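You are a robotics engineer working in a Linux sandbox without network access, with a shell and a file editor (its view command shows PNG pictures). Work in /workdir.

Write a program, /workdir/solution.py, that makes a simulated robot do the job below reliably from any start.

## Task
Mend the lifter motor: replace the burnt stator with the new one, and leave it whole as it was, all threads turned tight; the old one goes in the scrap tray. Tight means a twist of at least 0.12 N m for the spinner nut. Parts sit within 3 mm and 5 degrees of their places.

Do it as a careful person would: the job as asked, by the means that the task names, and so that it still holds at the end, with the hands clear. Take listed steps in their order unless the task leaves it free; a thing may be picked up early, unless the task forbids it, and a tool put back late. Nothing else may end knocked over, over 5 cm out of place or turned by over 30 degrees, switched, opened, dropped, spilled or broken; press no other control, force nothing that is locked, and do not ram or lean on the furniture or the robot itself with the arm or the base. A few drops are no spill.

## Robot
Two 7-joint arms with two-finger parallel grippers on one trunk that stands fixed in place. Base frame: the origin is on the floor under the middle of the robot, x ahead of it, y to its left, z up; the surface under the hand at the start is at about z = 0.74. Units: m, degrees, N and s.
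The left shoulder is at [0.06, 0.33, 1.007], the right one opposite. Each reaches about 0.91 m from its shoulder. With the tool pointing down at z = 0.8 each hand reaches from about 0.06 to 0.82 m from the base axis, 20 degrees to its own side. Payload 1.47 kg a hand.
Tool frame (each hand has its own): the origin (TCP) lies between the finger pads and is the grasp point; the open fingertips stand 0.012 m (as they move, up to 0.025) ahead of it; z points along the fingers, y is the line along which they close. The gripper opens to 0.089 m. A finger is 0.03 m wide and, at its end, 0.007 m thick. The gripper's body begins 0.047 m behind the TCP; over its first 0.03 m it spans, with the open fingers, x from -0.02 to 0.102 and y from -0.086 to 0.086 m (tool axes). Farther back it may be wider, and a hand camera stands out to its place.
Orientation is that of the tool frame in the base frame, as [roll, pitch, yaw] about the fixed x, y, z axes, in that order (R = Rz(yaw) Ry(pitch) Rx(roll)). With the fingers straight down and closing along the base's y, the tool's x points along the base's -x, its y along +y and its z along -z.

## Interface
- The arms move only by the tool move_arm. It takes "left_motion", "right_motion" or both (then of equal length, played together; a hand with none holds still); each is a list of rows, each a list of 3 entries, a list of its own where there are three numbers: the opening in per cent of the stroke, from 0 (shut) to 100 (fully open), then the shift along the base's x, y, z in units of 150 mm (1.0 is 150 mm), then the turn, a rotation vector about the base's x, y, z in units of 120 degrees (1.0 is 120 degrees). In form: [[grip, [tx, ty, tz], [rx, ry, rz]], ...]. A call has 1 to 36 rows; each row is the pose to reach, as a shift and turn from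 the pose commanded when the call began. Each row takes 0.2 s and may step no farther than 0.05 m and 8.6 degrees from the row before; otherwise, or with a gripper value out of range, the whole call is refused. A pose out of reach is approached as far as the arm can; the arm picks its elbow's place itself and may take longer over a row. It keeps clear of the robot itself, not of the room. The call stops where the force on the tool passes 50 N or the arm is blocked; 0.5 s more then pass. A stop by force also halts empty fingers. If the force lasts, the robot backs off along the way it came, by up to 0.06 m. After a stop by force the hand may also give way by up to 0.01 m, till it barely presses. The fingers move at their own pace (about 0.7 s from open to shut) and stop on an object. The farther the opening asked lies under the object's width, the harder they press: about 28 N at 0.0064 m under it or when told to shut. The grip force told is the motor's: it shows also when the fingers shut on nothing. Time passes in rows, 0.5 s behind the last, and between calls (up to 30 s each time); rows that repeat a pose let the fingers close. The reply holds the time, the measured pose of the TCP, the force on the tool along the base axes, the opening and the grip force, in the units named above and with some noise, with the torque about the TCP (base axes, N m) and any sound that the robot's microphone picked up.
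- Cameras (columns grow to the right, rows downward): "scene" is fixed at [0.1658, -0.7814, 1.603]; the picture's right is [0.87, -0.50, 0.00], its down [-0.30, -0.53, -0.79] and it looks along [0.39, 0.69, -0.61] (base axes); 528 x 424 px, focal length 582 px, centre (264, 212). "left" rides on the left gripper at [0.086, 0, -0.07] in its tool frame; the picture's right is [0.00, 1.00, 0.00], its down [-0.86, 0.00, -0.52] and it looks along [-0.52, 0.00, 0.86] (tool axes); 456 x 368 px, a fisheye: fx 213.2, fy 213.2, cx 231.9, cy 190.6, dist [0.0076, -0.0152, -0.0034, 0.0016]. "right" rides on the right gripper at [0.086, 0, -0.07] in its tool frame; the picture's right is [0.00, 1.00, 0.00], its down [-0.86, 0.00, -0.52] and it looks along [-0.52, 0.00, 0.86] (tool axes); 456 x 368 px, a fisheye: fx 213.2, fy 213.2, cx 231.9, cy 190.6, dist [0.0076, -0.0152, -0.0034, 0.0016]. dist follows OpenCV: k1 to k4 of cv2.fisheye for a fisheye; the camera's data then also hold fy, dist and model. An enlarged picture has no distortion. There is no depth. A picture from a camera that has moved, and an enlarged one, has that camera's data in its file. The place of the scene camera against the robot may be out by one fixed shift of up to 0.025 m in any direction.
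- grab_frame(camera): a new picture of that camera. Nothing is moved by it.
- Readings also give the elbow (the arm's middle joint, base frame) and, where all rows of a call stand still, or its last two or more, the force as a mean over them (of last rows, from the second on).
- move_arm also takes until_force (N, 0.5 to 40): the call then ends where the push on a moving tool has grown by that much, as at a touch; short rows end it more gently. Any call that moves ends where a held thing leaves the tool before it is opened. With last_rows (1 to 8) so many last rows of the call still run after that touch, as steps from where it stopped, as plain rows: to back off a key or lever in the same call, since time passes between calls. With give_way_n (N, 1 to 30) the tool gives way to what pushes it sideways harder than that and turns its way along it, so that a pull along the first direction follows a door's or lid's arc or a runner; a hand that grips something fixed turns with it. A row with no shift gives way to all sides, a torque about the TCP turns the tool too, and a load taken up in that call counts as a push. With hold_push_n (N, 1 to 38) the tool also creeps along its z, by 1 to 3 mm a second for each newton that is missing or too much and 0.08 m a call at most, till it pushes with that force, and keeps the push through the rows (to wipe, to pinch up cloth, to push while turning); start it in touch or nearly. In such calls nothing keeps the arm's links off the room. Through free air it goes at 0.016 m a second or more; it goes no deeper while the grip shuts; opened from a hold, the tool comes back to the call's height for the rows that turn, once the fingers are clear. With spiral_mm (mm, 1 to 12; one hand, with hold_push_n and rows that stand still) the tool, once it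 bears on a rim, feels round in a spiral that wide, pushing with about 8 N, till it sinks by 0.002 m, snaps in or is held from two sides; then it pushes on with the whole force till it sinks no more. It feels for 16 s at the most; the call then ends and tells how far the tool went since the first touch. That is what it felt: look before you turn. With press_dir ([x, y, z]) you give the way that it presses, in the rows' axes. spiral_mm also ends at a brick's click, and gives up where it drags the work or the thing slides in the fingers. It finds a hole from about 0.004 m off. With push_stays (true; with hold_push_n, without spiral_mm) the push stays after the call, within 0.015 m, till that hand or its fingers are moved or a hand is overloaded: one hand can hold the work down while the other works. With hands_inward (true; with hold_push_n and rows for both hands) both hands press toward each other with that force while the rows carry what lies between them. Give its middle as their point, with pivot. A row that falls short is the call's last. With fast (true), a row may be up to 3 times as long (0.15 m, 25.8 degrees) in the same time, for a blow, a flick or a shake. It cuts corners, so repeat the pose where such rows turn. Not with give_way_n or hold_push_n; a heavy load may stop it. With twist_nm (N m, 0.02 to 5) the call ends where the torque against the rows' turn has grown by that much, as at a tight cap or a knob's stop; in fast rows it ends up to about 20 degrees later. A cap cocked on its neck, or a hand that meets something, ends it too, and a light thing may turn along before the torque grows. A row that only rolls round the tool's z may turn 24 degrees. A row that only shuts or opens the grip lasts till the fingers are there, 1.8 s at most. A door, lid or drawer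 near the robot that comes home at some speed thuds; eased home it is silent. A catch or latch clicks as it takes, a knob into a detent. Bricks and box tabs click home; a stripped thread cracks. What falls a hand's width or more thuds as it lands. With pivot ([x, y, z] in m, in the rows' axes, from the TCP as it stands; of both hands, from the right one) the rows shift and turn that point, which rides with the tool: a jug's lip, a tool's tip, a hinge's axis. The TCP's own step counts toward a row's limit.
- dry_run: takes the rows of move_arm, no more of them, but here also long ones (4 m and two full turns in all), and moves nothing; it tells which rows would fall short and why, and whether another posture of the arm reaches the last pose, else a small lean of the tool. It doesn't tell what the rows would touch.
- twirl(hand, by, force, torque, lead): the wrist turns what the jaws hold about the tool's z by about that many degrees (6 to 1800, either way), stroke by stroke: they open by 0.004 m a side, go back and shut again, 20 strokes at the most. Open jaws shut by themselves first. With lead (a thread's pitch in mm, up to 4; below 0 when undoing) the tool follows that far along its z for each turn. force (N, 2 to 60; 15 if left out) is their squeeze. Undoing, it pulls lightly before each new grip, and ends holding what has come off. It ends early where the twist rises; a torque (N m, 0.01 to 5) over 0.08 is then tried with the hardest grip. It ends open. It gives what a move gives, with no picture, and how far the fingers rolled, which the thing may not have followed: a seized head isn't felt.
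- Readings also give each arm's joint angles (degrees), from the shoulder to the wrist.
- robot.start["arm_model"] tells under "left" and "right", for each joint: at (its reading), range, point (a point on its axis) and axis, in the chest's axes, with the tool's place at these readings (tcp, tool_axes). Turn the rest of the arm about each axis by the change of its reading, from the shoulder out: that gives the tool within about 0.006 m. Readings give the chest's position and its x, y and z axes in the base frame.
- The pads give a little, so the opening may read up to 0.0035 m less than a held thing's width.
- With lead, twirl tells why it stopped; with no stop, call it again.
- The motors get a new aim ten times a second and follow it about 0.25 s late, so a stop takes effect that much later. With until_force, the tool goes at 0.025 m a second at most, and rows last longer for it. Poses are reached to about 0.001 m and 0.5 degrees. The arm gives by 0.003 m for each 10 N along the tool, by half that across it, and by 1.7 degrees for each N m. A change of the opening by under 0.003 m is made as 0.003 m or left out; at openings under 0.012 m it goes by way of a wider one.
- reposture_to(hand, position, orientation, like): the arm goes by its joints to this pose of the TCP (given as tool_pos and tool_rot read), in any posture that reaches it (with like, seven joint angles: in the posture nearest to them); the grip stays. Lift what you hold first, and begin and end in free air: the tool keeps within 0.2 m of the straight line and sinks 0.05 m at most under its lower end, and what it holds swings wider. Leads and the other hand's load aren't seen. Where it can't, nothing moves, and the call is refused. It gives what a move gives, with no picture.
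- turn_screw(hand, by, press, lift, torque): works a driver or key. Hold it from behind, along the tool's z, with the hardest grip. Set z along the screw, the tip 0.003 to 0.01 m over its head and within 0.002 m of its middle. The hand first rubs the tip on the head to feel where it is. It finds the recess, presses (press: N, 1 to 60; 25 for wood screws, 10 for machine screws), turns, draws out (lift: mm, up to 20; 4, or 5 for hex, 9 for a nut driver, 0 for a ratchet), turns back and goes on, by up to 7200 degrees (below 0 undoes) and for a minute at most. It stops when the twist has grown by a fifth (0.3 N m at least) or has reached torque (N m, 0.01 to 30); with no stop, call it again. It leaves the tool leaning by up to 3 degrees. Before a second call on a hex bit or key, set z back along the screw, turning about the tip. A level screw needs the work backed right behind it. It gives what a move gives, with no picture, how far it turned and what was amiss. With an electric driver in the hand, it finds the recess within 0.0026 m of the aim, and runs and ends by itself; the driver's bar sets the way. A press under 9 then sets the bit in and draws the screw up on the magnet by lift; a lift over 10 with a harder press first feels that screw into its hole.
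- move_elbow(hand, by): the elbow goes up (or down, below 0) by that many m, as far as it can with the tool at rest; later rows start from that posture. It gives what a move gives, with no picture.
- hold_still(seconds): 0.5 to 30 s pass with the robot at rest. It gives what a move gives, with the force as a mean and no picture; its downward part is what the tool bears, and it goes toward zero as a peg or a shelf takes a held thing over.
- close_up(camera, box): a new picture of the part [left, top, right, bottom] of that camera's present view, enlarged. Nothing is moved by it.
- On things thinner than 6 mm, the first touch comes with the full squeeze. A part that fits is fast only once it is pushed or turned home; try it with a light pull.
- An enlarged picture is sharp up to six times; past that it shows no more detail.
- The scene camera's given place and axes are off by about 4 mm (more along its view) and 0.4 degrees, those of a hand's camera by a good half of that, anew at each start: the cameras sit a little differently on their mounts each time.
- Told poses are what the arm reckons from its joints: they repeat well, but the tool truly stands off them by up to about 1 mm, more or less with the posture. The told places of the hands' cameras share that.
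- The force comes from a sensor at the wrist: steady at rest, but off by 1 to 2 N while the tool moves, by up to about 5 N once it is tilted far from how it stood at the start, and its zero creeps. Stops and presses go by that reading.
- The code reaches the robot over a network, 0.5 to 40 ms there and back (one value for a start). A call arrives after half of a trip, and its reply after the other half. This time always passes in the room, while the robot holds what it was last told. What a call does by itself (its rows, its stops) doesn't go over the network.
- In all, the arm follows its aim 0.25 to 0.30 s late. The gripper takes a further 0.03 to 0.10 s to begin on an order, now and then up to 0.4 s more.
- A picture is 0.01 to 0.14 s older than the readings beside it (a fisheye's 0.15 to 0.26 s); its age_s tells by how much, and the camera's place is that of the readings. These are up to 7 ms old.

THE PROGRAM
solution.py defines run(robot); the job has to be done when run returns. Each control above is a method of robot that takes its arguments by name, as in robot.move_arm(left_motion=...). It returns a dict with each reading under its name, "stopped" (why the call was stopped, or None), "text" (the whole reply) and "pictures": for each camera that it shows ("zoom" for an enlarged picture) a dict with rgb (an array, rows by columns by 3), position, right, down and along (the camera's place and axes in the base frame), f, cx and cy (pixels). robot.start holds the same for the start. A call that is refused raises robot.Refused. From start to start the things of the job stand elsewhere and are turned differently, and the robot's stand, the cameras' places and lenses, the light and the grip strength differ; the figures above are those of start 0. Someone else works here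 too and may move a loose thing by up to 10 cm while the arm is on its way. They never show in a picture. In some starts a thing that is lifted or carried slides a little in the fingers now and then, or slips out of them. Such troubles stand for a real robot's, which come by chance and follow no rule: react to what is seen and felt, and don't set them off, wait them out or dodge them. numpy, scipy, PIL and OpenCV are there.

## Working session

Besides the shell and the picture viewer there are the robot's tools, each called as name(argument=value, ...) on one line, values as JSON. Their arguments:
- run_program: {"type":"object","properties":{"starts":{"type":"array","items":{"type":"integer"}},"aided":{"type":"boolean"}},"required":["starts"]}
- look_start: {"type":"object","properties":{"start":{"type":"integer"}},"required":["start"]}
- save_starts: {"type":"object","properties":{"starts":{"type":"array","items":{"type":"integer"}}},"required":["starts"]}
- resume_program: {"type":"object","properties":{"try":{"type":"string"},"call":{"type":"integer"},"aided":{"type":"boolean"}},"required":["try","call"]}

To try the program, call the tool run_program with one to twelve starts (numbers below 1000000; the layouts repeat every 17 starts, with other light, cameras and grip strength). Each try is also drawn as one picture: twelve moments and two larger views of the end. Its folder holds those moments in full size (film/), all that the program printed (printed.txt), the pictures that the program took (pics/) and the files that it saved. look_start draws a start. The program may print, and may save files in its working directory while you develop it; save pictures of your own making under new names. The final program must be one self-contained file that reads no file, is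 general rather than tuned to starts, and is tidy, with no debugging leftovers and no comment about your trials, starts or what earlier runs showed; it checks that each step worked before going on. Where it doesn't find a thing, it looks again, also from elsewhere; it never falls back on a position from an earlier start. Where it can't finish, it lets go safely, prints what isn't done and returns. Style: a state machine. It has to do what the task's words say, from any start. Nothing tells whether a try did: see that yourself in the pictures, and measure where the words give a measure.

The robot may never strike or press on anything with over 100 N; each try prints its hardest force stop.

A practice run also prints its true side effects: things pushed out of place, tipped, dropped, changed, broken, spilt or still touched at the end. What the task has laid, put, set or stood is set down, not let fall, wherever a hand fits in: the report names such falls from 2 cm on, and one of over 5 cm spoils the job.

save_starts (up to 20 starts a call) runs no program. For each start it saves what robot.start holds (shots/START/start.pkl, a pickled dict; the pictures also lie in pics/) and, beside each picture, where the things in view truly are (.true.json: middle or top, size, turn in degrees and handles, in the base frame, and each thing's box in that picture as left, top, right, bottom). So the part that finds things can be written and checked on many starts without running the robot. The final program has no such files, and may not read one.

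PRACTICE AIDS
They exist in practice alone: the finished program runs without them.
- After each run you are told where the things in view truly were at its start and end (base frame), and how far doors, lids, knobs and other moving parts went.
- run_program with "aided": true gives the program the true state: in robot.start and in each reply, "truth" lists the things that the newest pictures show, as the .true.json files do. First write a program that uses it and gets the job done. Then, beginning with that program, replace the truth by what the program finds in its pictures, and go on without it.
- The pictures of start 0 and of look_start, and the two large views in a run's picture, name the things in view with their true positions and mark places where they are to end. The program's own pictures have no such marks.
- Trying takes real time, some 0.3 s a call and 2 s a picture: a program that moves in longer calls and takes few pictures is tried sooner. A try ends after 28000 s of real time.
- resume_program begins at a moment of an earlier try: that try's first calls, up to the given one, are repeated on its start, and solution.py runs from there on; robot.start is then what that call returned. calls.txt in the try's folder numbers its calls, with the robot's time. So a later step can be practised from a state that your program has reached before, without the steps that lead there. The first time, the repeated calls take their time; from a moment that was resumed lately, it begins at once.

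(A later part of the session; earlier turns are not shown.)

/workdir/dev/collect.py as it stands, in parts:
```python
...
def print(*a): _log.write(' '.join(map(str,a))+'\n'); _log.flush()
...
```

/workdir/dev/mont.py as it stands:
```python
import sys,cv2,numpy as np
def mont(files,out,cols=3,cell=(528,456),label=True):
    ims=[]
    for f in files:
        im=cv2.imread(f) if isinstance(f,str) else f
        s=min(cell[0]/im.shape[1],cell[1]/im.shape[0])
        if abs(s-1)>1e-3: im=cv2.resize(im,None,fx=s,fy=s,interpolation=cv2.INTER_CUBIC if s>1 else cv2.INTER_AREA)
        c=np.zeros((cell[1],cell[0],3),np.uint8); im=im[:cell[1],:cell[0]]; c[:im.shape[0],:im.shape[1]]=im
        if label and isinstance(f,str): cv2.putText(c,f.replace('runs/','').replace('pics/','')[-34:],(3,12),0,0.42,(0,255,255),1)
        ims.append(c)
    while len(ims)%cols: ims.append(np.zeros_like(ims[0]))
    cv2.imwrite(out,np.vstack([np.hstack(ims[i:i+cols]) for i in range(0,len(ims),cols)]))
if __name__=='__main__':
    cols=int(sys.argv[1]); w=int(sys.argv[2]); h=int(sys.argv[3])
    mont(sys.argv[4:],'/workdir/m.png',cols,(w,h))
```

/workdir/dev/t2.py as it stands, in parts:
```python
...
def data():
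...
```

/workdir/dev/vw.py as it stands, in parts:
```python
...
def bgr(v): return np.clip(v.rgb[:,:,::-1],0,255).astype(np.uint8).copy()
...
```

View /workdir/m.png

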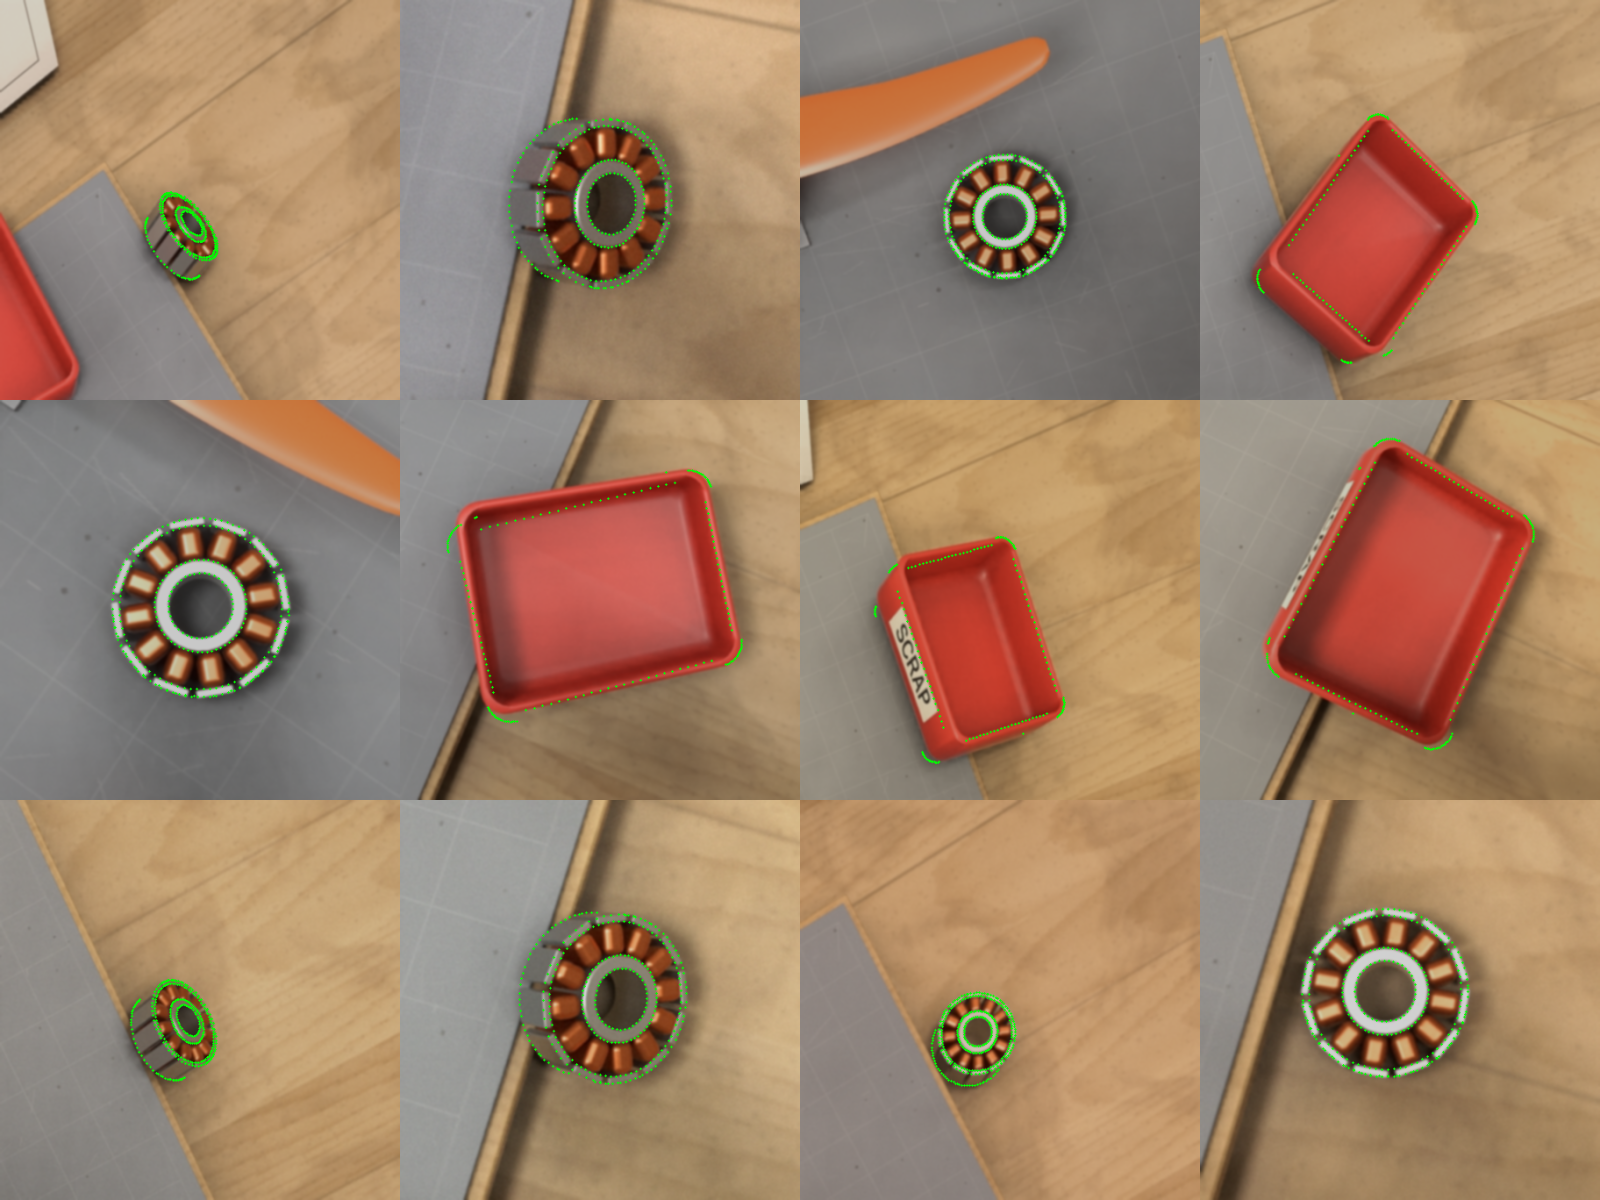

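```bash
cd /workdir; ls; ls sol dev runs; wc -l sol/*.py; cat sol/a_geo.py sol/b_vis.py
```

```text
dev
m.png
m0.png
m1.png
pics
runs
shots
sol
solution.py
start0
dev:
base.py
calib.py
collect.py
e1.py
e2.py
e3.py
e4.py
e5.py
e6.py
e7.py
e8.py
fing.py
handov.py
lay.py
meas.py
mont.py
prof.py
scan.py
t2.py
util.py
vw.py

runs:
002_start6
004_start6
005_start6
006_start6
007_start6
008_start6
009_start6
010_start6
011_start0
011_start1
011_start11
011_start13
011_start15
011_start3
011_start4
011_start9
012_start0
013_start4
014_start0
014_start1
014_start11
014_start13
014_start3
014_start9

sol:
a_geo.py
b_vis.py
c_parts.py
d_arm.py
  101 sol/a_geo.py
  180 sol/b_vis.py
   54 sol/c_parts.py
  150 sol/d_arm.py
  485 total
"""Mend the lifter motor: strip it, swap the burnt stator for the new one, build it up again.

The job is a state machine (class Job). Every thing is measured by fitting its outline to
enlarged pictures of the hands' cameras, just before it is touched and again once it is held.
Lengths are in metres (the parts' drawings in millimetres), angles in degrees.
"""
import itertools
from collections import namedtuple

import cv2
import numpy as np
from scipy.spatial.transform import Rotation

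MM = 0.001
X, Y, UP = np.eye(3)


class Trouble(Exception):
    """A step did not work out; its state may be tried again."""


# ----------------------------------------------------------------------------- geometry

def norm(vectors):
    return np.linalg.norm(vectors, axis=-1)


def unit(vectors):
    return vectors / (norm(vectors)[..., None] + 1e-12)


def wrap(angle, period=360.0):
    return (angle + period / 2) % period - period / 2


def toward(angle):
    """The level unit vector(s) with that azimuth."""
    angle = np.radians(angle)
    return np.stack([np.cos(angle), np.sin(angle), 0.0 * angle], axis=-1)


def azimuth(vector):
    return np.degrees(np.arctan2(vector[1], vector[0]))


def angle_between(a, b):
    return np.degrees(np.arctan2(norm(np.cross(a, b)), a @ b))


def turn(vector):
    """The rotation matrix of a rotation vector."""
    return Rotation.from_rotvec(vector, degrees=True).as_matrix()


def turn_of(matrix):
    return Rotation.from_matrix(matrix).as_rotvec(degrees=True)


def align(a, b):
    """The smallest rotation that takes direction a to direction b."""
    pivot = np.cross(a, b)
    return turn(angle_between(a, b) * (unit(pivot) if norm(pivot) > 1e-9 else X))


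class Pose:
    """A frame. A part's has its origin amid its underside and z along its axis."""

    def __init__(self, pos, rot=np.eye(3)):
        self.pos = np.array(pos, float)
        self.rot = rot

    def __call__(self, points):
        return self.pos + np.asarray(points) @ self.rot.T

    def __matmul__(self, other):
        return Pose(self(other.pos), self.rot @ other.rot)

    def __add__(self, shift):
        return Pose(self.pos + shift, self.rot)

    def inverse(self):
        return Pose(-self.rot.T @ self.pos, self.rot.T)

    def raised(self, height):
        return self + height * self.axis

    def upright(self):
        return Pose(self.pos, align(self.axis, UP) @ self.rot)

    @property
    def axis(self):
        return self.rot[:, 2]

    @property
    def tilt(self):
        return angle_between(self.axis, UP)

    @property
    def yaw(self):
        return azimuth(self.upright().rot[:, 0])


# ----------------------------------------------------------------------------- vision

# Weights of R, G and B whose sum falls when an edge is crossed outward. ANY takes any edge.
BLUE, RED, GOLD = np.array([(-1, 0, 1), (1, -1.3, 0.3), (0, 1, -1)], float)
LIGHT, STEEL, DARK = np.array([(0.33, 0.33, 0.33), (0, 0, 1), (-1, 0, 0)], float)
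ANY = np.zeros(3)
NEAR, ALL, FAR = 1, 0, -1

Edge = namedtuple("Edge", "points tangents outward tints sides")
Fit = namedtuple("Fit", "pose support")


class View:
    """An enlarged picture with its pinhole camera and the pose of the hand that took it."""

    def __init__(self, picture, eye, tool):
        self.eye, self.tool = eye, tool
        self.axes = np.array([picture["right"], picture["down"], picture["along"]], float)
        self.focal = picture["f"]
        self.centre = np.array([picture["cx"], picture["cy"]])
        rgb = np.asarray(picture["rgb"], np.float32)
        gain = 200.0 / max(float(np.percentile(rgb.max(axis=2), 90)), 80.0)
        self.rgb = cv2.GaussianBlur(gain * rgb, (0, 0), 1.0)
        self.size = np.array(rgb.shape[1::-1])

    def project(self, points):
        local = (points - self.eye) @ self.axes.T
        return self.centre + self.focal * local[..., :2] / local[..., 2:]

    def hit(self, pixel, height):
        """Where the ray through a pixel meets a level plane."""
        ray = np.append((np.array(pixel) - self.centre) / self.focal, 1.0) @ self.axes
        return self.eye + ray * (height - self.eye[2]) / ray[2]

    def scale(self, point):
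        """Pixels per metre at that point."""
        return self.focal / ((point - self.eye) @ self.axes[2])

    def contains(self, pixels):
        return np.all((pixels > 1) & (pixels < self.size - 2), axis=-1)

    def slopes(self, points, normals):
        """How fast each point's image runs along its normal as the point moves."""
        local = (points - self.eye) @ self.axes.T
        radial = -np.sum(normals * local[:, :2], axis=1) / local[:, 2]
        return self.focal / local[:, 2:] * np.column_stack([normals, radial]) @ self.axes


def sample(image, pixels):
    pixels = pixels.astype(np.float32)
    return cv2.remap(image, pixels[..., 0], pixels[..., 1], cv2.INTER_LINEAR,
                     borderMode=cv2.BORDER_REPLICATE)


def edge(points, tangents, outward, tint, side=ALL):
    columns = np.broadcast_arrays(points * MM, tangents, outward, tint)
    return Edge(*columns, np.full(len(points), side))


def ring(radius, height, count=180):
    return radius * toward(np.arange(count) * 360.0 / count) + height * UP


def rim(radius, height, tint, side=ALL, count=40, centre=0.0):
    """A circular edge; side picks the half that is near to the camera or far from it."""
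    outward = ring(1.0, 0.0, count)
    points = ring(radius, height, count) + centre
    return edge(points, np.cross(UP, outward), outward, tint, side)


def line(start, end, outward, tint, count=12):
    points = np.linspace(start, end, count)
    return edge(points, unit(points[-1] - points[0]), np.array(outward, float), tint)


class Outline:
    """What a thing shows in a picture: the silhouette of its convex hull, and edges on it."""

    NORMALS = ring(1.0, 0.0, 90)[:, :2]

    def __init__(self, edges=(), hull=(), tint=ANY):
        self.edges = Edge(*map(np.concatenate, zip(*edges))) if edges else None
        self.hull = np.concatenate(hull) * MM if hull else None
        self.tint = tint

    def trace(self, pose, view):
        """Points of the outline in the room, with their image normals and their tints."""
        pieces = []
        if self.hull is not None:
            cloud = pose(self.hull)
            points = cloud[np.argmax(view.project(cloud) @ self.NORMALS.T, axis=0)]
            pieces.append((points, self.NORMALS, np.tile(self.tint, (len(points), 1))))
        if self.edges is not None:
            edges = self.edges
            seen = edges.sides * (edges.outward @ pose.inverse()(view.eye)) >= 0
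            points = pose(edges.points[seen])
            tangents, outward = (
                view.project(points + 0.1 * MM * way[seen] @ pose.rot.T) - view.project(points)
                for way in (edges.tangents, edges.outward))
            normals = unit(tangents[:, ::-1] * [1, -1])
            normals *= np.sign(np.sum(normals * outward, axis=1))[:, None]
            pieces.append((points, normals, edges.tints[seen]))
        return [np.concatenate(column) for column in zip(*pieces)]


def contrast(gradients, tints):
    """Strength of the expected kind of edge, from outward colour gradients (n, k, 3)."""
    tinted = -np.einsum("nkc,nc->nk", gradients, tints)
    return np.where(tints.any(axis=1)[:, None], tinted, 0.6 * norm(gradients))


def find_edges(view, pixels, normals, tints, span):
    """Offset along each normal to the best edge within span pixels, and whether there is one."""
    steps = np.arange(-span, span + 0.1, 0.5)
    colours = sample(view.rgb, pixels[:, None] + steps[:, None] * normals[:, None])
    strength = contrast(np.gradient(colours, 0.5, axis=1), tints)
    before, middle, after = strength[:, :-2], strength[:, 1:-1], strength[:, 2:]
    peaks = (middle >= before) & (middle > after) & (middle > 2.0)
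    merit = peaks * np.sqrt(np.abs(middle)) * np.exp(-(steps[1:-1] / span) ** 2)
    best = np.arange(len(pixels)), np.argmax(merit, axis=1)
    bend = np.minimum(before[best] - 2 * middle[best] + after[best], -1e-6)
    offsets = steps[1:-1][best[1]] + 0.25 * np.clip((before[best] - after[best]) / bend, -1, 1)
    return offsets, peaks[best] & view.contains(pixels)


def slide(outline, view, guesses, radius):
    """Slide each guessed pose across the picture to where its outline matches; best first."""
    span = radius * view.scale(guesses[0].pos)
    pitch = max(span / 16, 1.5)
    steps = np.arange(-span, span + 0.1, pitch)
    shifts = np.array(list(itertools.product(steps, steps)))
    soft = cv2.GaussianBlur(view.rgb, (0, 0), max(0.7 * pitch, 1.5))
    down, right = np.gradient(soft * max(0.7 * pitch, 1.5), axis=(0, 1))
    found = []
    for pose in guesses:
        points, normals, tints = (column[::2] for column in outline.trace(pose, view))
        pixels = view.project(points)[:, None] + shifts
        gradients = (sample(right, pixels) * normals[:, None, :1]
                     + sample(down, pixels) * normals[:, None, 1:])
        scores = np.mean(np.tanh(contrast(gradients, tints) / 12) * view.contains(pixels), axis=0)
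        middle = points.mean(axis=0)
        moved = view.hit(view.project(middle) + shifts[np.argmax(scores)], middle[2])
        found.append((scores.max(), pose + (moved - middle)))
    return [pose for _, pose in sorted(found, key=lambda pair: -pair[0])]


def refine(outline, views, guess, spread, spans=(10, 7, 5, 4, 3, 3)):
    """Fit a pose to the edges. spread: expected error along, then about, the guess's axes."""
    frame = np.kron(np.eye(2), guess.rot)
    spread = np.concatenate([spread[:3], np.radians(spread[3:])]) + 1e-7
    prior = frame @ np.diag(spread ** -2.0) @ frame.T
    pose, support = guess, 0.0
    for span in spans:
        rows, misses, matched = [], [], []
        for view in views:
            points, normals, tints = outline.trace(pose, view)
            offsets, found = find_edges(view, view.project(points), normals, tints, span)
            slopes = view.slopes(points, normals)
            rows.append(np.hstack([slopes, np.cross(points - pose.pos, slopes)])[found])
            misses.append(offsets[found])
            matched.append(found & (np.abs(offsets) < 1.5))
        rows, misses = np.concatenate(rows), np.concatenate(misses)
        support = float(np.mean(np.concatenate(matched)))
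        drift = np.append(pose.pos - guess.pos, np.radians(turn_of(pose.rot @ guess.rot.T)))
        step = np.zeros(6)
        for _ in range(4):
            weights = 0.25 / (1 + ((misses - rows @ step) / (0.3 * span)) ** 2)
            step = np.linalg.solve(rows.T * weights @ rows + prior,
                                   rows.T * weights @ misses - prior @ drift)
        pose = Pose(pose.pos + step[:3], turn(np.degrees(step[3:])) @ pose.rot)
    return Fit(pose, support)


def match(outline, view, guesses, radius, spread, tries=3):
    """The best fit of an outline that lies within radius of one of the guessed poses."""
    starts = slide(outline, view, guesses, radius)[:tries]
    return max((refine(outline, [view], pose, spread) for pose in starts),
               key=lambda fit: fit.support)
```

```bash
cd /workdir; cat sol/c_parts.py sol/d_arm.py; cat dev/collect.py dev/t2.py dev/vw.py
```

```text
# ----------------------------------------------------------------------------- the things

def rings(*profile):
    return [ring(radius, height) for radius, height in profile]


def rounded_box(length, width, corner, height):
    """Points round a rectangle with rounded corners."""
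    outward = ring(1.0, 0.0, 72)
    return corner * outward + np.sign(outward) * [length - corner, width - corner, 0] + height * UP


def tray_rim(length, width, height, tint):
    edges = []
    for out, along, reach, span in ((X, Y, length, width - 9), (Y, X, width, length - 9)):
        for sign in (-1, 1):
            middle = sign * reach * out + height * UP
            edges.append(line(middle - span * along, middle + span * along, sign * out, tint, 24))
    return edges


def finger_outline(gap):
    """The edges of both fingers that a hand's camera sees, in the tool's frame."""
    edges = []
    for sign in (-1, 1):
        corner, mirror = np.array([0, sign * gap / 2, fingertip(gap)]) / MM, np.array([1, sign, 1])
        for start, end, outward in (((16, 7.2, -5), (16, 7.2, -17), Y),
                                    ((15.4, 3, -1.35), (15.4, 6, -1.35), X),
                                    ((9, 0, -1.4), (-9, 0, -1.4), -Y),
                                    ((-14.2, 0, -6), (-14.2, 0, -14), -Y)):
            edges.append(line(corner + mirror * start, corner + mirror * end, mirror * outward, -LIGHT))
    return Outline(edges)


NUT_OUTLINE = Outline(hull=rings((9.9, 0.3), (9.9, 11.85), (9.4, 14), (8.67, 17), (6.96, 20),
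                                 (4.6, 22.5), (1.5, 24.5)), tint=GOLD)
WASHER_OUTLINE = Outline([rim(4.4, 6, ANY, count=30), rim(10.6, 6, LIGHT, NEAR)],
                         rings((10.9, 0.1), (10.9, 5.6)), RED)
HUB_OUTLINE = Outline([rim(3.3, 10, -LIGHT, count=30), rim(8.85, 9.6, ANY, count=60),
                       rim(8.9, 0, -BLUE, NEAR)])
BELL_OUTLINE = Outline(
    [rim(3.71, 17.8, -BLUE, count=16, centre=14.05 * toward(60.0 * k + 30)) for k in range(6)]
    + [rim(9.04, 21.3, -BLUE, FAR), rim(2, 46, ANY, count=16), rim(3, 44.7, ANY, FAR, count=24)],
    rings((21.06, 0), (21.06, 16.1), (19.5, 17.8)), BLUE)
POST_OUTLINE = Outline([rim(6.06, 14.5, LIGHT, NEAR), rim(4.83, 17, LIGHT, FAR),
                        rim(3.55, 17, ANY, NEAR), rim(21.07, -0.6, ANY, FAR, count=80)])
STATOR_HULL = rings((17.5, 1.8), (17.45, 12.2))
NEW_OUTLINE = Outline([rim(6.3, 14, ANY), rim(9, 13.4, STEEL, count=60),
                       rim(16, 12.3, -STEEL, count=80), rim(17.35, 12.2, ANY, NEAR, count=60)],
                      STATOR_HULL, ANY)
BURNT_OUTLINE = Outline([rim(6.3, 14, ANY), rim(9, 13.4, LIGHT), rim(16, 12.3, DARK)], STATOR_HULL, DARK)
TRAY_OUTLINE = Outline(tray_rim(42, 32, 24, ANY),
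                       [rounded_box(45, 35, 8, 23.5), rounded_box(43, 33, 8, 1)], RED)

# ----------------------------------------------------------------------------- the robot

STROKE = 0.0889
FINGER_HALF_WIDTH = 0.015


def fingertip(gap):
    """How far the fingertips stand ahead of the TCP; they swing on 55 mm links."""
    return np.sqrt(0.055 ** 2 - (gap / 2 - 0.009) ** 2) - 0.030


def tool_rot(heading, lean=0.0):
    """Fingers down and the camera's side toward heading; lean tips the fingers that way."""
    return turn(heading * UP) @ turn(-lean * Y) @ np.diag([1.0, -1.0, -1.0])


def heading_of(rot):
    return azimuth(rot[:, 1]) + 90.0


class Rig:
    """The robot's controls, and its latest readings."""

    def __init__(self, robot):
        self.robot = robot
        self.readings = robot.start

    def call(self, control, **arguments):
        try:
            reply = getattr(self.robot, control)(**arguments)
        except self.robot.Refused as refusal:
            raise Trouble(f"{control} was refused: {refusal}") from refusal
        if "left_tool_pos" in reply:
            self.readings = reply
        return reply


class Arm:
    """One arm with its gripper and its camera."""

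    def __init__(self, rig, side):
        self.rig, self.side = rig, side
        start = rig.robot.start
        chest = Pose(start["chest position"], np.array(start["chest axes"]).T)
        model = start["arm_model"][side]
        self.shoulder = chest(model["point"][0])
        self.roll_sense = -np.sign(np.dot(model["axis"][6], model["tool_axes"][2]))
        self.aim = self.pose
        self.opening = self.gap
        self.lens = start["pictures"][side]
        lens_axes = np.array([self.lens[name] for name in ("right", "down", "along")]).T
        self.mount = self.pose.inverse() @ Pose(self.lens["position"], lens_axes)
        self.told_mounts = [self.mount.pos]

    def read(self, name):
        return self.rig.readings[f"{self.side}_{name}"]

    @property
    def pose(self):
        rot = Rotation.from_euler("xyz", self.read("tool_rot"), degrees=True).as_matrix()
        return Pose(self.read("tool_pos"), rot)

    @property
    def gap(self):
        return self.read("finger_gap")

    @property
    def force(self):
        return np.array(self.read("wrist_force"))

    def outward(self, point):
        return azimuth(point - self.shoulder)

    def roll(self, pose):
        """Heading from the outward direction, which is about the last joint's angle."""
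        return wrap(heading_of(pose.rot) - self.outward(pose.pos))

    def slack(self, pose):
        """How much farther the arm could stretch at that pose."""
        wrist = pose.raised(-0.247).pos - self.shoulder
        across = norm(np.cross(wrist, pose.axis)) - 0.076
        return 0.649 - np.hypot(wrist @ pose.axis, across)

    def path(self, goal, step):
        """Poses on the straight way to goal, rolling the way that the last joint allows."""
        start, joint = self.aim, self.roll_sense * self.read("joint angles")[6]
        first = self.outward(start.pos) + joint + wrap(self.roll(start) - joint)
        swing = self.outward(goal.pos) + self.roll(goal) - first
        if abs(wrap(swing)) < 2.0:
            swing = wrap(swing)
        bend = turn_of(turn(-swing * UP) @ goal.rot @ start.rot.T)
        shift = goal.pos - start.pos
        count = int(np.ceil(max(norm(shift) / step, (abs(swing) + norm(bend)) / 8.0, 1.0)))
        poses = [Pose(start.pos + part * shift, turn(part * swing * UP) @ turn(part * bend) @ start.rot)
                 for part in np.arange(1, count + 1) / count]
        calls = int(np.ceil(max(count / 36, (abs(swing) + norm(bend)) / 160)))
        return np.array_split(np.array(poses, object), calls)

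    def play(self, poses, **options):
        """One call of move_arm; keeps track of the commanded pose, which rows start from."""
        start = self.aim
        rows = [[100.0 * min(self.opening / STROKE, 1.0), ((pose.pos - start.pos) / 0.15).tolist(),
                 (turn_of(pose.rot @ start.rot.T) / 120.0).tolist()] for pose in poses]
        reply = self.rig.call("move_arm", **{f"{self.side}_motion": rows}, **options)
        goal, reached = poses[-1], self.pose
        error = reached.pos - goal.pos
        if reply["stopped"]:
            way = unit(goal.pos - start.pos)
            goal = goal + (error @ way) * way
            error = reached.pos - goal.pos
        if norm(error) > 2.5 * MM or norm(turn_of(reached.rot @ goal.rot.T)) > 1.5:
            self.aim = reached
        else:
            self.aim = goal if options else goal + 0.3 * error
        return reply

    def move(self, goal, step=0.04):
        """Move through free air."""
        for poses in self.path(goal, step):
            stopped = self.play(poses)["stopped"]
            if stopped:
                raise Trouble(f"the {self.side} arm {stopped}")
            if norm(self.pose.pos - poses[-1].pos) > 4 * MM:
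                raise Trouble(f"the {self.side} arm fell short of its goal")

    def feel(self, goal, force, step=1.5 * MM):
        """Creep to goal; tells whether something stopped the hand on the way."""
        return any(self.play(poses, until_force=force)["stopped"] for poses in self.path(goal, step))

    def grip(self, opening):
        self.opening = opening
        self.play([self.aim])

    def look(self, point, field):
        """An enlarged picture about a point, showing a square of that width there."""
        ray = (self.pose @ self.mount).inverse()(point)
        off_axis = np.radians(angle_between(ray, UP))
        pixel = [self.lens["cx"], self.lens["cy"]] + self.lens["f"] * off_axis * unit(ray[:2])
        size = np.array(self.lens["rgb"].shape[1::-1])
        half = int(np.clip(self.lens["f"] * np.arctan(field / 2 / norm(ray)), 36, size.min() / 2))
        middle = np.clip(np.round(pixel), half, size - half)
        box = [int(value) for value in np.append(middle - half, middle + half)]
        picture = self.rig.call("close_up", camera=self.side, box=box)["pictures"]["zoom"]
        # The camera's told place is steadier than the tool's, so the tool is placed from it.
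        told = self.pose
        self.told_mounts.append(told.inverse()(picture["position"]))
        tool = Pose(picture["position"] - told.rot @ np.mean(self.told_mounts, axis=0), told.rot)
        return View(picture, tool(self.mount.pos), tool)


import pickle
_log=open('log.txt','w')
def print(*a): _log.write(' '.join(map(str,a))+'\n'); _log.flush()
def run(robot):
    rig=Rig(robot); L,R=Arm(rig,'left'),Arm(rig,'right'); out=[]; T={}
    raw=rig.call
    def call(control,**kw):
        rep=raw(control,**kw)
        t=rep.get('truth')
        for o in (t['things'] if isinstance(t,dict) else t or []):
            T[o['name']+('' if 'centre' in o else ' top')]=o
        if control=='close_up': call.pic=rep['pictures']['zoom']; call.keys=list(rep)
        if control=='move_arm':
            h='left' if 'left_motion' in kw else 'right'; print(h,len(kw[h+'_motion']),rep[h+'_tool_pos'],rep[h+'_tool_rot'],rep[h+'_joint angles'],rep['stopped'],[l for l in rep['text'].split('\n') if not l.startswith(('left_','right_','chest'))])
        return rep
    rig.call=call
    def snap(a,tag,P,field):
        v=a.look(np.array(P,float),field)
        out.append(dict(tag=tag,side=a.side,pic=call.pic,eye=v.eye,tool=(v.tool.pos,v.tool.rot),gap=a.gap,mount=a.mount.pos))
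    def vantage(a,P):
        h=a.outward(P); return Pose(P-0.13*toward(h)+0.23*UP,tool_rot(h,25))
    for a,s in((R,-1),(L,1)):
        for k in(-1,1): snap(a,'finger',a.pose([0.005,k*(a.gap/2+.003),fingertip(a.gap)-.004]),0.04)
        a.move(Pose([0.48,s*0.36,1.0],tool_rot(0,15)))
        print(a.side,a.read('joint angles'),rig.readings['time'])
        for k in(-1,1): snap(a,'finger',a.pose([0.005,k*(a.gap/2+.003),fingertip(a.gap)-.004]),0.04)
    print(call.keys)
    call('grab_frame',camera='scene')
    P=np.array([0.68,0.08,0.755]); L.move(vantage(L,P)); snap(L,'wide',P,0.42); print(L.read('joint angles'))
    M=np.array(T['motor bell']['centre'])
    snap(L,'motor',M+0.01*UP,0.1); snap(L,'prop',M,0.3)
    P=M*[1,1,0]+[0.02,-0.1,0.755]; L.move(vantage(L,P)); snap(L,'wide',P,0.42); print(L.read('joint angles'))
    call('grab_frame',camera='left')
    st=np.array(T['new stator']['centre']); tr=np.array(T['scrap tray']['centre'] if 'scrap tray' in T else T['scrap tray top']['top'])
    snap(L,'stator',st,0.08); snap(L,'tray',tr,0.15)
    for h in (90,-90):
        L.move(Pose([M[0],M[1],0.89],tool_rot(h))); snap(L,'motor',M+0.012*UP,0.075); print(L.read('joint angles'))
    snap(L,'prop',M,0.24)
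    L.move(Pose([0.48,0.36,1.0],tool_rot(0,15)))
    for tag,P,f in(('stator',st,0.06),('tray',tr,0.14)):
        R.move(Pose(P*[1,1,0]+0.98*UP-0.1*toward(R.outward(P)),tool_rot(R.outward(P),45)))
        g=Pose(P*[1,1,0]+0.885*UP-0.03*toward(R.outward(P)),tool_rot(R.outward(P),45))
        if R.slack(g)>0.01:
            R.move(g); snap(R,tag,P,f); print('R',R.slack(g),R.read('joint angles'))
    print(call('dry_run',right_motion=[[100,[0,0,0.2],[0,0,0]]])); print(call('dry_run',right_motion=[[100,[2,0,0.2],[0,0,0]]]))
    print('x'*10)
    pickle.dump((out,T),open('views.pkl','wb'))
import sys; sys.path.insert(0,'/workdir/dev')
from vw import *
g=loadsol('a_geo','b_vis','d_arm','c_parts'); globals().update(g)
def data():
  for f in sorted(glob.glob('/workdir/runs/01[34]*/views.pkl')):
    out,T=pickle.load(open(f,'rb')); F=[o for o in out if o['tag']=='finger']; fix={}
    for i in (0,4):
        vs=[View(o['pic'],o['eye'],Pose(*o['tool'])) for o in F[i:i+2]]
        fit=refine(finger_outline(F[i]['gap']),vs,vs[0].tool,np.array([.003,.003,.003,0,0,0]),spans=(40,25,12,6,4,3))
        fix[F[i]['side']]=-vs[0].tool.inverse()(fit.pose.pos)
    V=[]
    for o in out:
        t=Pose(*o['tool']); v=View(o['pic'],o['eye']+t.rot@fix[o['side']],t); v.tag=o['tag']; v.side=o['side']; V.append(v)
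    yield f.split('/')[-2],V,T
if __name__=='__main__':
  ims=[]
  for nm,V,T in data():
    M=np.array(T['motor bell']['centre'])*[1,1,0]+.781*UP
    for v in V:
        if v.tag=='motor':
            G=[Pose(M+[.003,.003,dz],turn(y*UP)) for dz in(-.01,0.003,.012) for y in range(5,65,15)]
            f=match(BELL_OUTLINE,v,G,0.012,np.array([.003,.003,.006,2,2,8]))
            n=match(NUT_OUTLINE,v,[f.pose.raised(.038)],0.003,np.array([.002,.002,.002,2,2,0]))
            print(nm,'bell',(f.pose.pos-M)/MM,turn_of(f.pose.rot),round(f.support,2),'nut',(n.pose.pos-M)/MM,turn_of(n.pose.rot)[:2],round(n.support,2))
        if v.tag=='stator':
            c=np.array(T['new stator']['centre'])
            G=[Pose(c+[.003,.003,dz],turn(t*toward(a))).raised(-.007) for dz in(-.005,.004) for t,k in((0,1),(18,6),(36,10)) for a in np.arange(k)*360/k]
            f=match(NEW_OUTLINE,v,G,0.012,np.array([.003,.003,.006,10,10,0]),tries=6)
            print(nm,v.side,'stator',(f.pose.raised(.007).pos-c)/MM,turn_of(f.pose.rot),T['new stator']['tilt'],round(f.support,2))
            if nm[-2:] in('t4','13','t1','t9'): ims.append(draw(v,NEW_OUTLINE,f.pose))
        if v.tag=='tray':
            t=T['scrap tray']; c=np.array(t['centre'])
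            G=[Pose(c+[.003,.003,0],turn(tt*toward(a))@turn((t['yaw']+5)*UP)).raised(-.012) for tt,k in((0,1),(15,6)) for a in np.arange(k)*360/k]
            f=match(TRAY_OUTLINE,v,G,0.012,np.array([.005,.005,.006,10,10,10]),tries=6)
            print(nm,v.side,'tray',(f.pose.raised(.012).pos-c)/MM,round(f.pose.tilt,1),round(wrap(f.pose.yaw-t['yaw']),1),t['tilt'],round(f.support,2))
            if nm[-2:] in('11','t1'): ims.append(draw(v,TRAY_OUTLINE,f.pose))
  mont(ims,'/workdir/m.png',4,(400,400))
import sys,pickle,glob; sys.path.insert(0,'/workdir/dev'); sys.path.insert(0,'/workdir')
import numpy as np,cv2
from mont import mont
np.set_printoptions(precision=2,suppress=True,linewidth=200)
def loadsol(*files):
    g={}
    for f in files: exec(compile(open('/workdir/sol/'+f+'.py').read(),f,'exec'),g)
    return g
def bgr(v): return np.clip(v.rgb[:,:,::-1],0,255).astype(np.uint8).copy()
def draw(v,outline,pose,txt='',im=None,col=(0,255,0)):
    im=bgr(v) if im is None else im
    for u,w in v.project(outline.trace(pose,v)[0]): cv2.circle(im,(int(round(u)),int(round(w))),1,col,-1)
    cv2.putText(im,txt,(3,14),0,0.5,(0,255,255),1); return im
```

```bash
cd /workdir; cat dev/mont.py; ls shots shots/* | head -30; cat shots/6/pics/*scene.true.json | head -150; ls runs/014_start1 runs/014_start1/pics
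```

```text
import sys,cv2,numpy as np
def mont(files,out,cols=3,cell=(528,456),label=True):
    ims=[]
    for f in files:
        im=cv2.imread(f) if isinstance(f,str) else f
        s=min(cell[0]/im.shape[1],cell[1]/im.shape[0])
        if abs(s-1)>1e-3: im=cv2.resize(im,None,fx=s,fy=s,interpolation=cv2.INTER_CUBIC if s>1 else cv2.INTER_AREA)
        c=np.zeros((cell[1],cell[0],3),np.uint8); im=im[:cell[1],:cell[0]]; c[:im.shape[0],:im.shape[1]]=im
        if label and isinstance(f,str): cv2.putText(c,f.replace('runs/','').replace('pics/','')[-34:],(3,12),0,0.42,(0,255,255),1)
        ims.append(c)
    while len(ims)%cols: ims.append(np.zeros_like(ims[0]))
    cv2.imwrite(out,np.vstack([np.hstack(ims[i:i+cols]) for i in range(0,len(ims),cols)]))
if __name__=='__main__':
    cols=int(sys.argv[1]); w=int(sys.argv[2]); h=int(sys.argv[3])
    mont(sys.argv[4:],'/workdir/m.png',cols,(w,h))
shots:
0
1
10
1004
11
12
13
14
15
16
17
2
21
3
30
4
5
6
7
8
9

shots/0:
pics
start.pkl

shots/1:
pics
start.pkl
{"time_s": 0.0, "things": [{"name": "new stator", "centre": [0.723, 0.141, 0.761], "size": [0.035, 0.035, 0.014], "yaw": 149.0, "tilt": 0, "foot_top_z": [0.754, 0.768], "box": [279, 206, 301, 227]}, {"name": "lifter propeller", "centre": [0.64, 0.13, 0.808], "size": [0.2, 0.021, 0.01], "yaw": -90.0, "tilt": 0, "foot_top_z": [0.803, 0.813], "box": [218, 178, 279, 274]}, {"name": "propeller washer", "centre": [0.64, 0.13, 0.816], "size": [0.022, 0.022, 0.006], "yaw": -90.0, "tilt": 0, "foot_top_z": [0.813, 0.819], "box": [239, 217, 254, 227]}, {"name": "motor bell", "centre": [0.64, 0.13, 0.804], "size": [0.042, 0.042, 0.046], "yaw": -90.0, "tilt": 0, "foot_top_z": [0.781, 0.827], "box": [233, 218, 260, 244]}, {"name": "spinner nut", "centre": [0.64, 0.13, 0.832], "size": [0.02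, 0.02, 0.025], "yaw": -90.0, "tilt": 0, "foot_top_z": [0.819, 0.844], "box": [240, 206, 253, 224]}, {"name": "burnt stator", "centre": [0.64, 0.13, 0.785], "size": [0.035, 0.035, 0.014], "yaw": -90.0, "tilt": 0, "foot_top_z": [0.778, 0.792], "box": [236, 225, 258, 235]}, {"name": "scrap tray", "top": [0.67, -0.109, 0.753], "size": [0.084, 0.064], "yaw": 133.0}, {"name": "motor boom", "centre": [0.64, 0.195, 0.774], "size": [0.173, 0.042, 0.041], "yaw": -90.0, "tilt": 0, "foot_top_z": [0.754, 0.795], "box": [201, 169, 255, 252]}, {"name": "motor repair board", "centre": [0.64, 0.13, 0.755], "size": [0.42, 0.26, 0.03], "yaw": -90.0, "tilt": 0, "foot_top_z": [0.74, 0.77], "box": [126, 134, 390, 399]}, {"name": "scrap tray", "centre": [0.67, -0.111, 0.761], "size": [0.09, 0.07, 0.024], "yaw": 133.0, "tilt": 9, "foot_top_z": [0.74, 0.782], "box": [306, 326, 383, 398]}]}runs/014_start1:
calls.txt
film
film.png
log.txt
pics
printed.txt
solution.py
views.pkl

runs/014_start1/pics:
000_left.json
000_left.png
000_right.json
000_right.png
000_scene.json
000_scene.png
001_zoom.json
001_zoom.png
002_zoom.json
002_zoom.png
006_zoom.json
006_zoom.png
007_zoom.json
007_zoom.png
008_zoom.json
008_zoom.png
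009_zoom.json
009_zoom.png
013_zoom.json
013_zoom.png
014_zoom.json
014_zoom.png
015_scene.json
015_scene.png
017_zoom.json
017_zoom.png
018_zoom.json
018_zoom.png
019_zoom.json
019_zoom.png
021_zoom.json
021_zoom.png
022_left.json
022_left.png
023_zoom.json
023_zoom.png
024_zoom.json
024_zoom.png
027_zoom.json
027_zoom.png
031_zoom.json
031_zoom.png
032_zoom.json
032_zoom.png
037_zoom.json
037_zoom.png
040_zoom.json
040_zoom.png
```

```bash
cd /workdir; cat > dev/t3.py <<'E'
from t2 import *
ims=[]
for nm,V,T in data():
    for v in V:
        if v.tag=='wide': ims.append(bgr(v)); print(nm,v.size,v.focal)
mont(ims[:12],'/workdir/m.png',4,(450,450))
E
cd dev; python t3.py; nproc
```

```text
013_start4 [456 456] 239.5
013_start4 [456 456] 242.5
014_start0 [456 456] 242.5
014_start0 [456 456] 239.5
014_start1 [456 456] 242.5
014_start1 [456 456] 242.5
014_start11 [456 456] 242.5
014_start11 [456 456] 242.5
014_start13 [456 456] 242.5
014_start13 [456 456] 242.5
014_start3 [456 456] 242.5
014_start3 [456 456] 242.5
014_start9 [456 456] 242.5
014_start9 [456 456] 242.5
2
```

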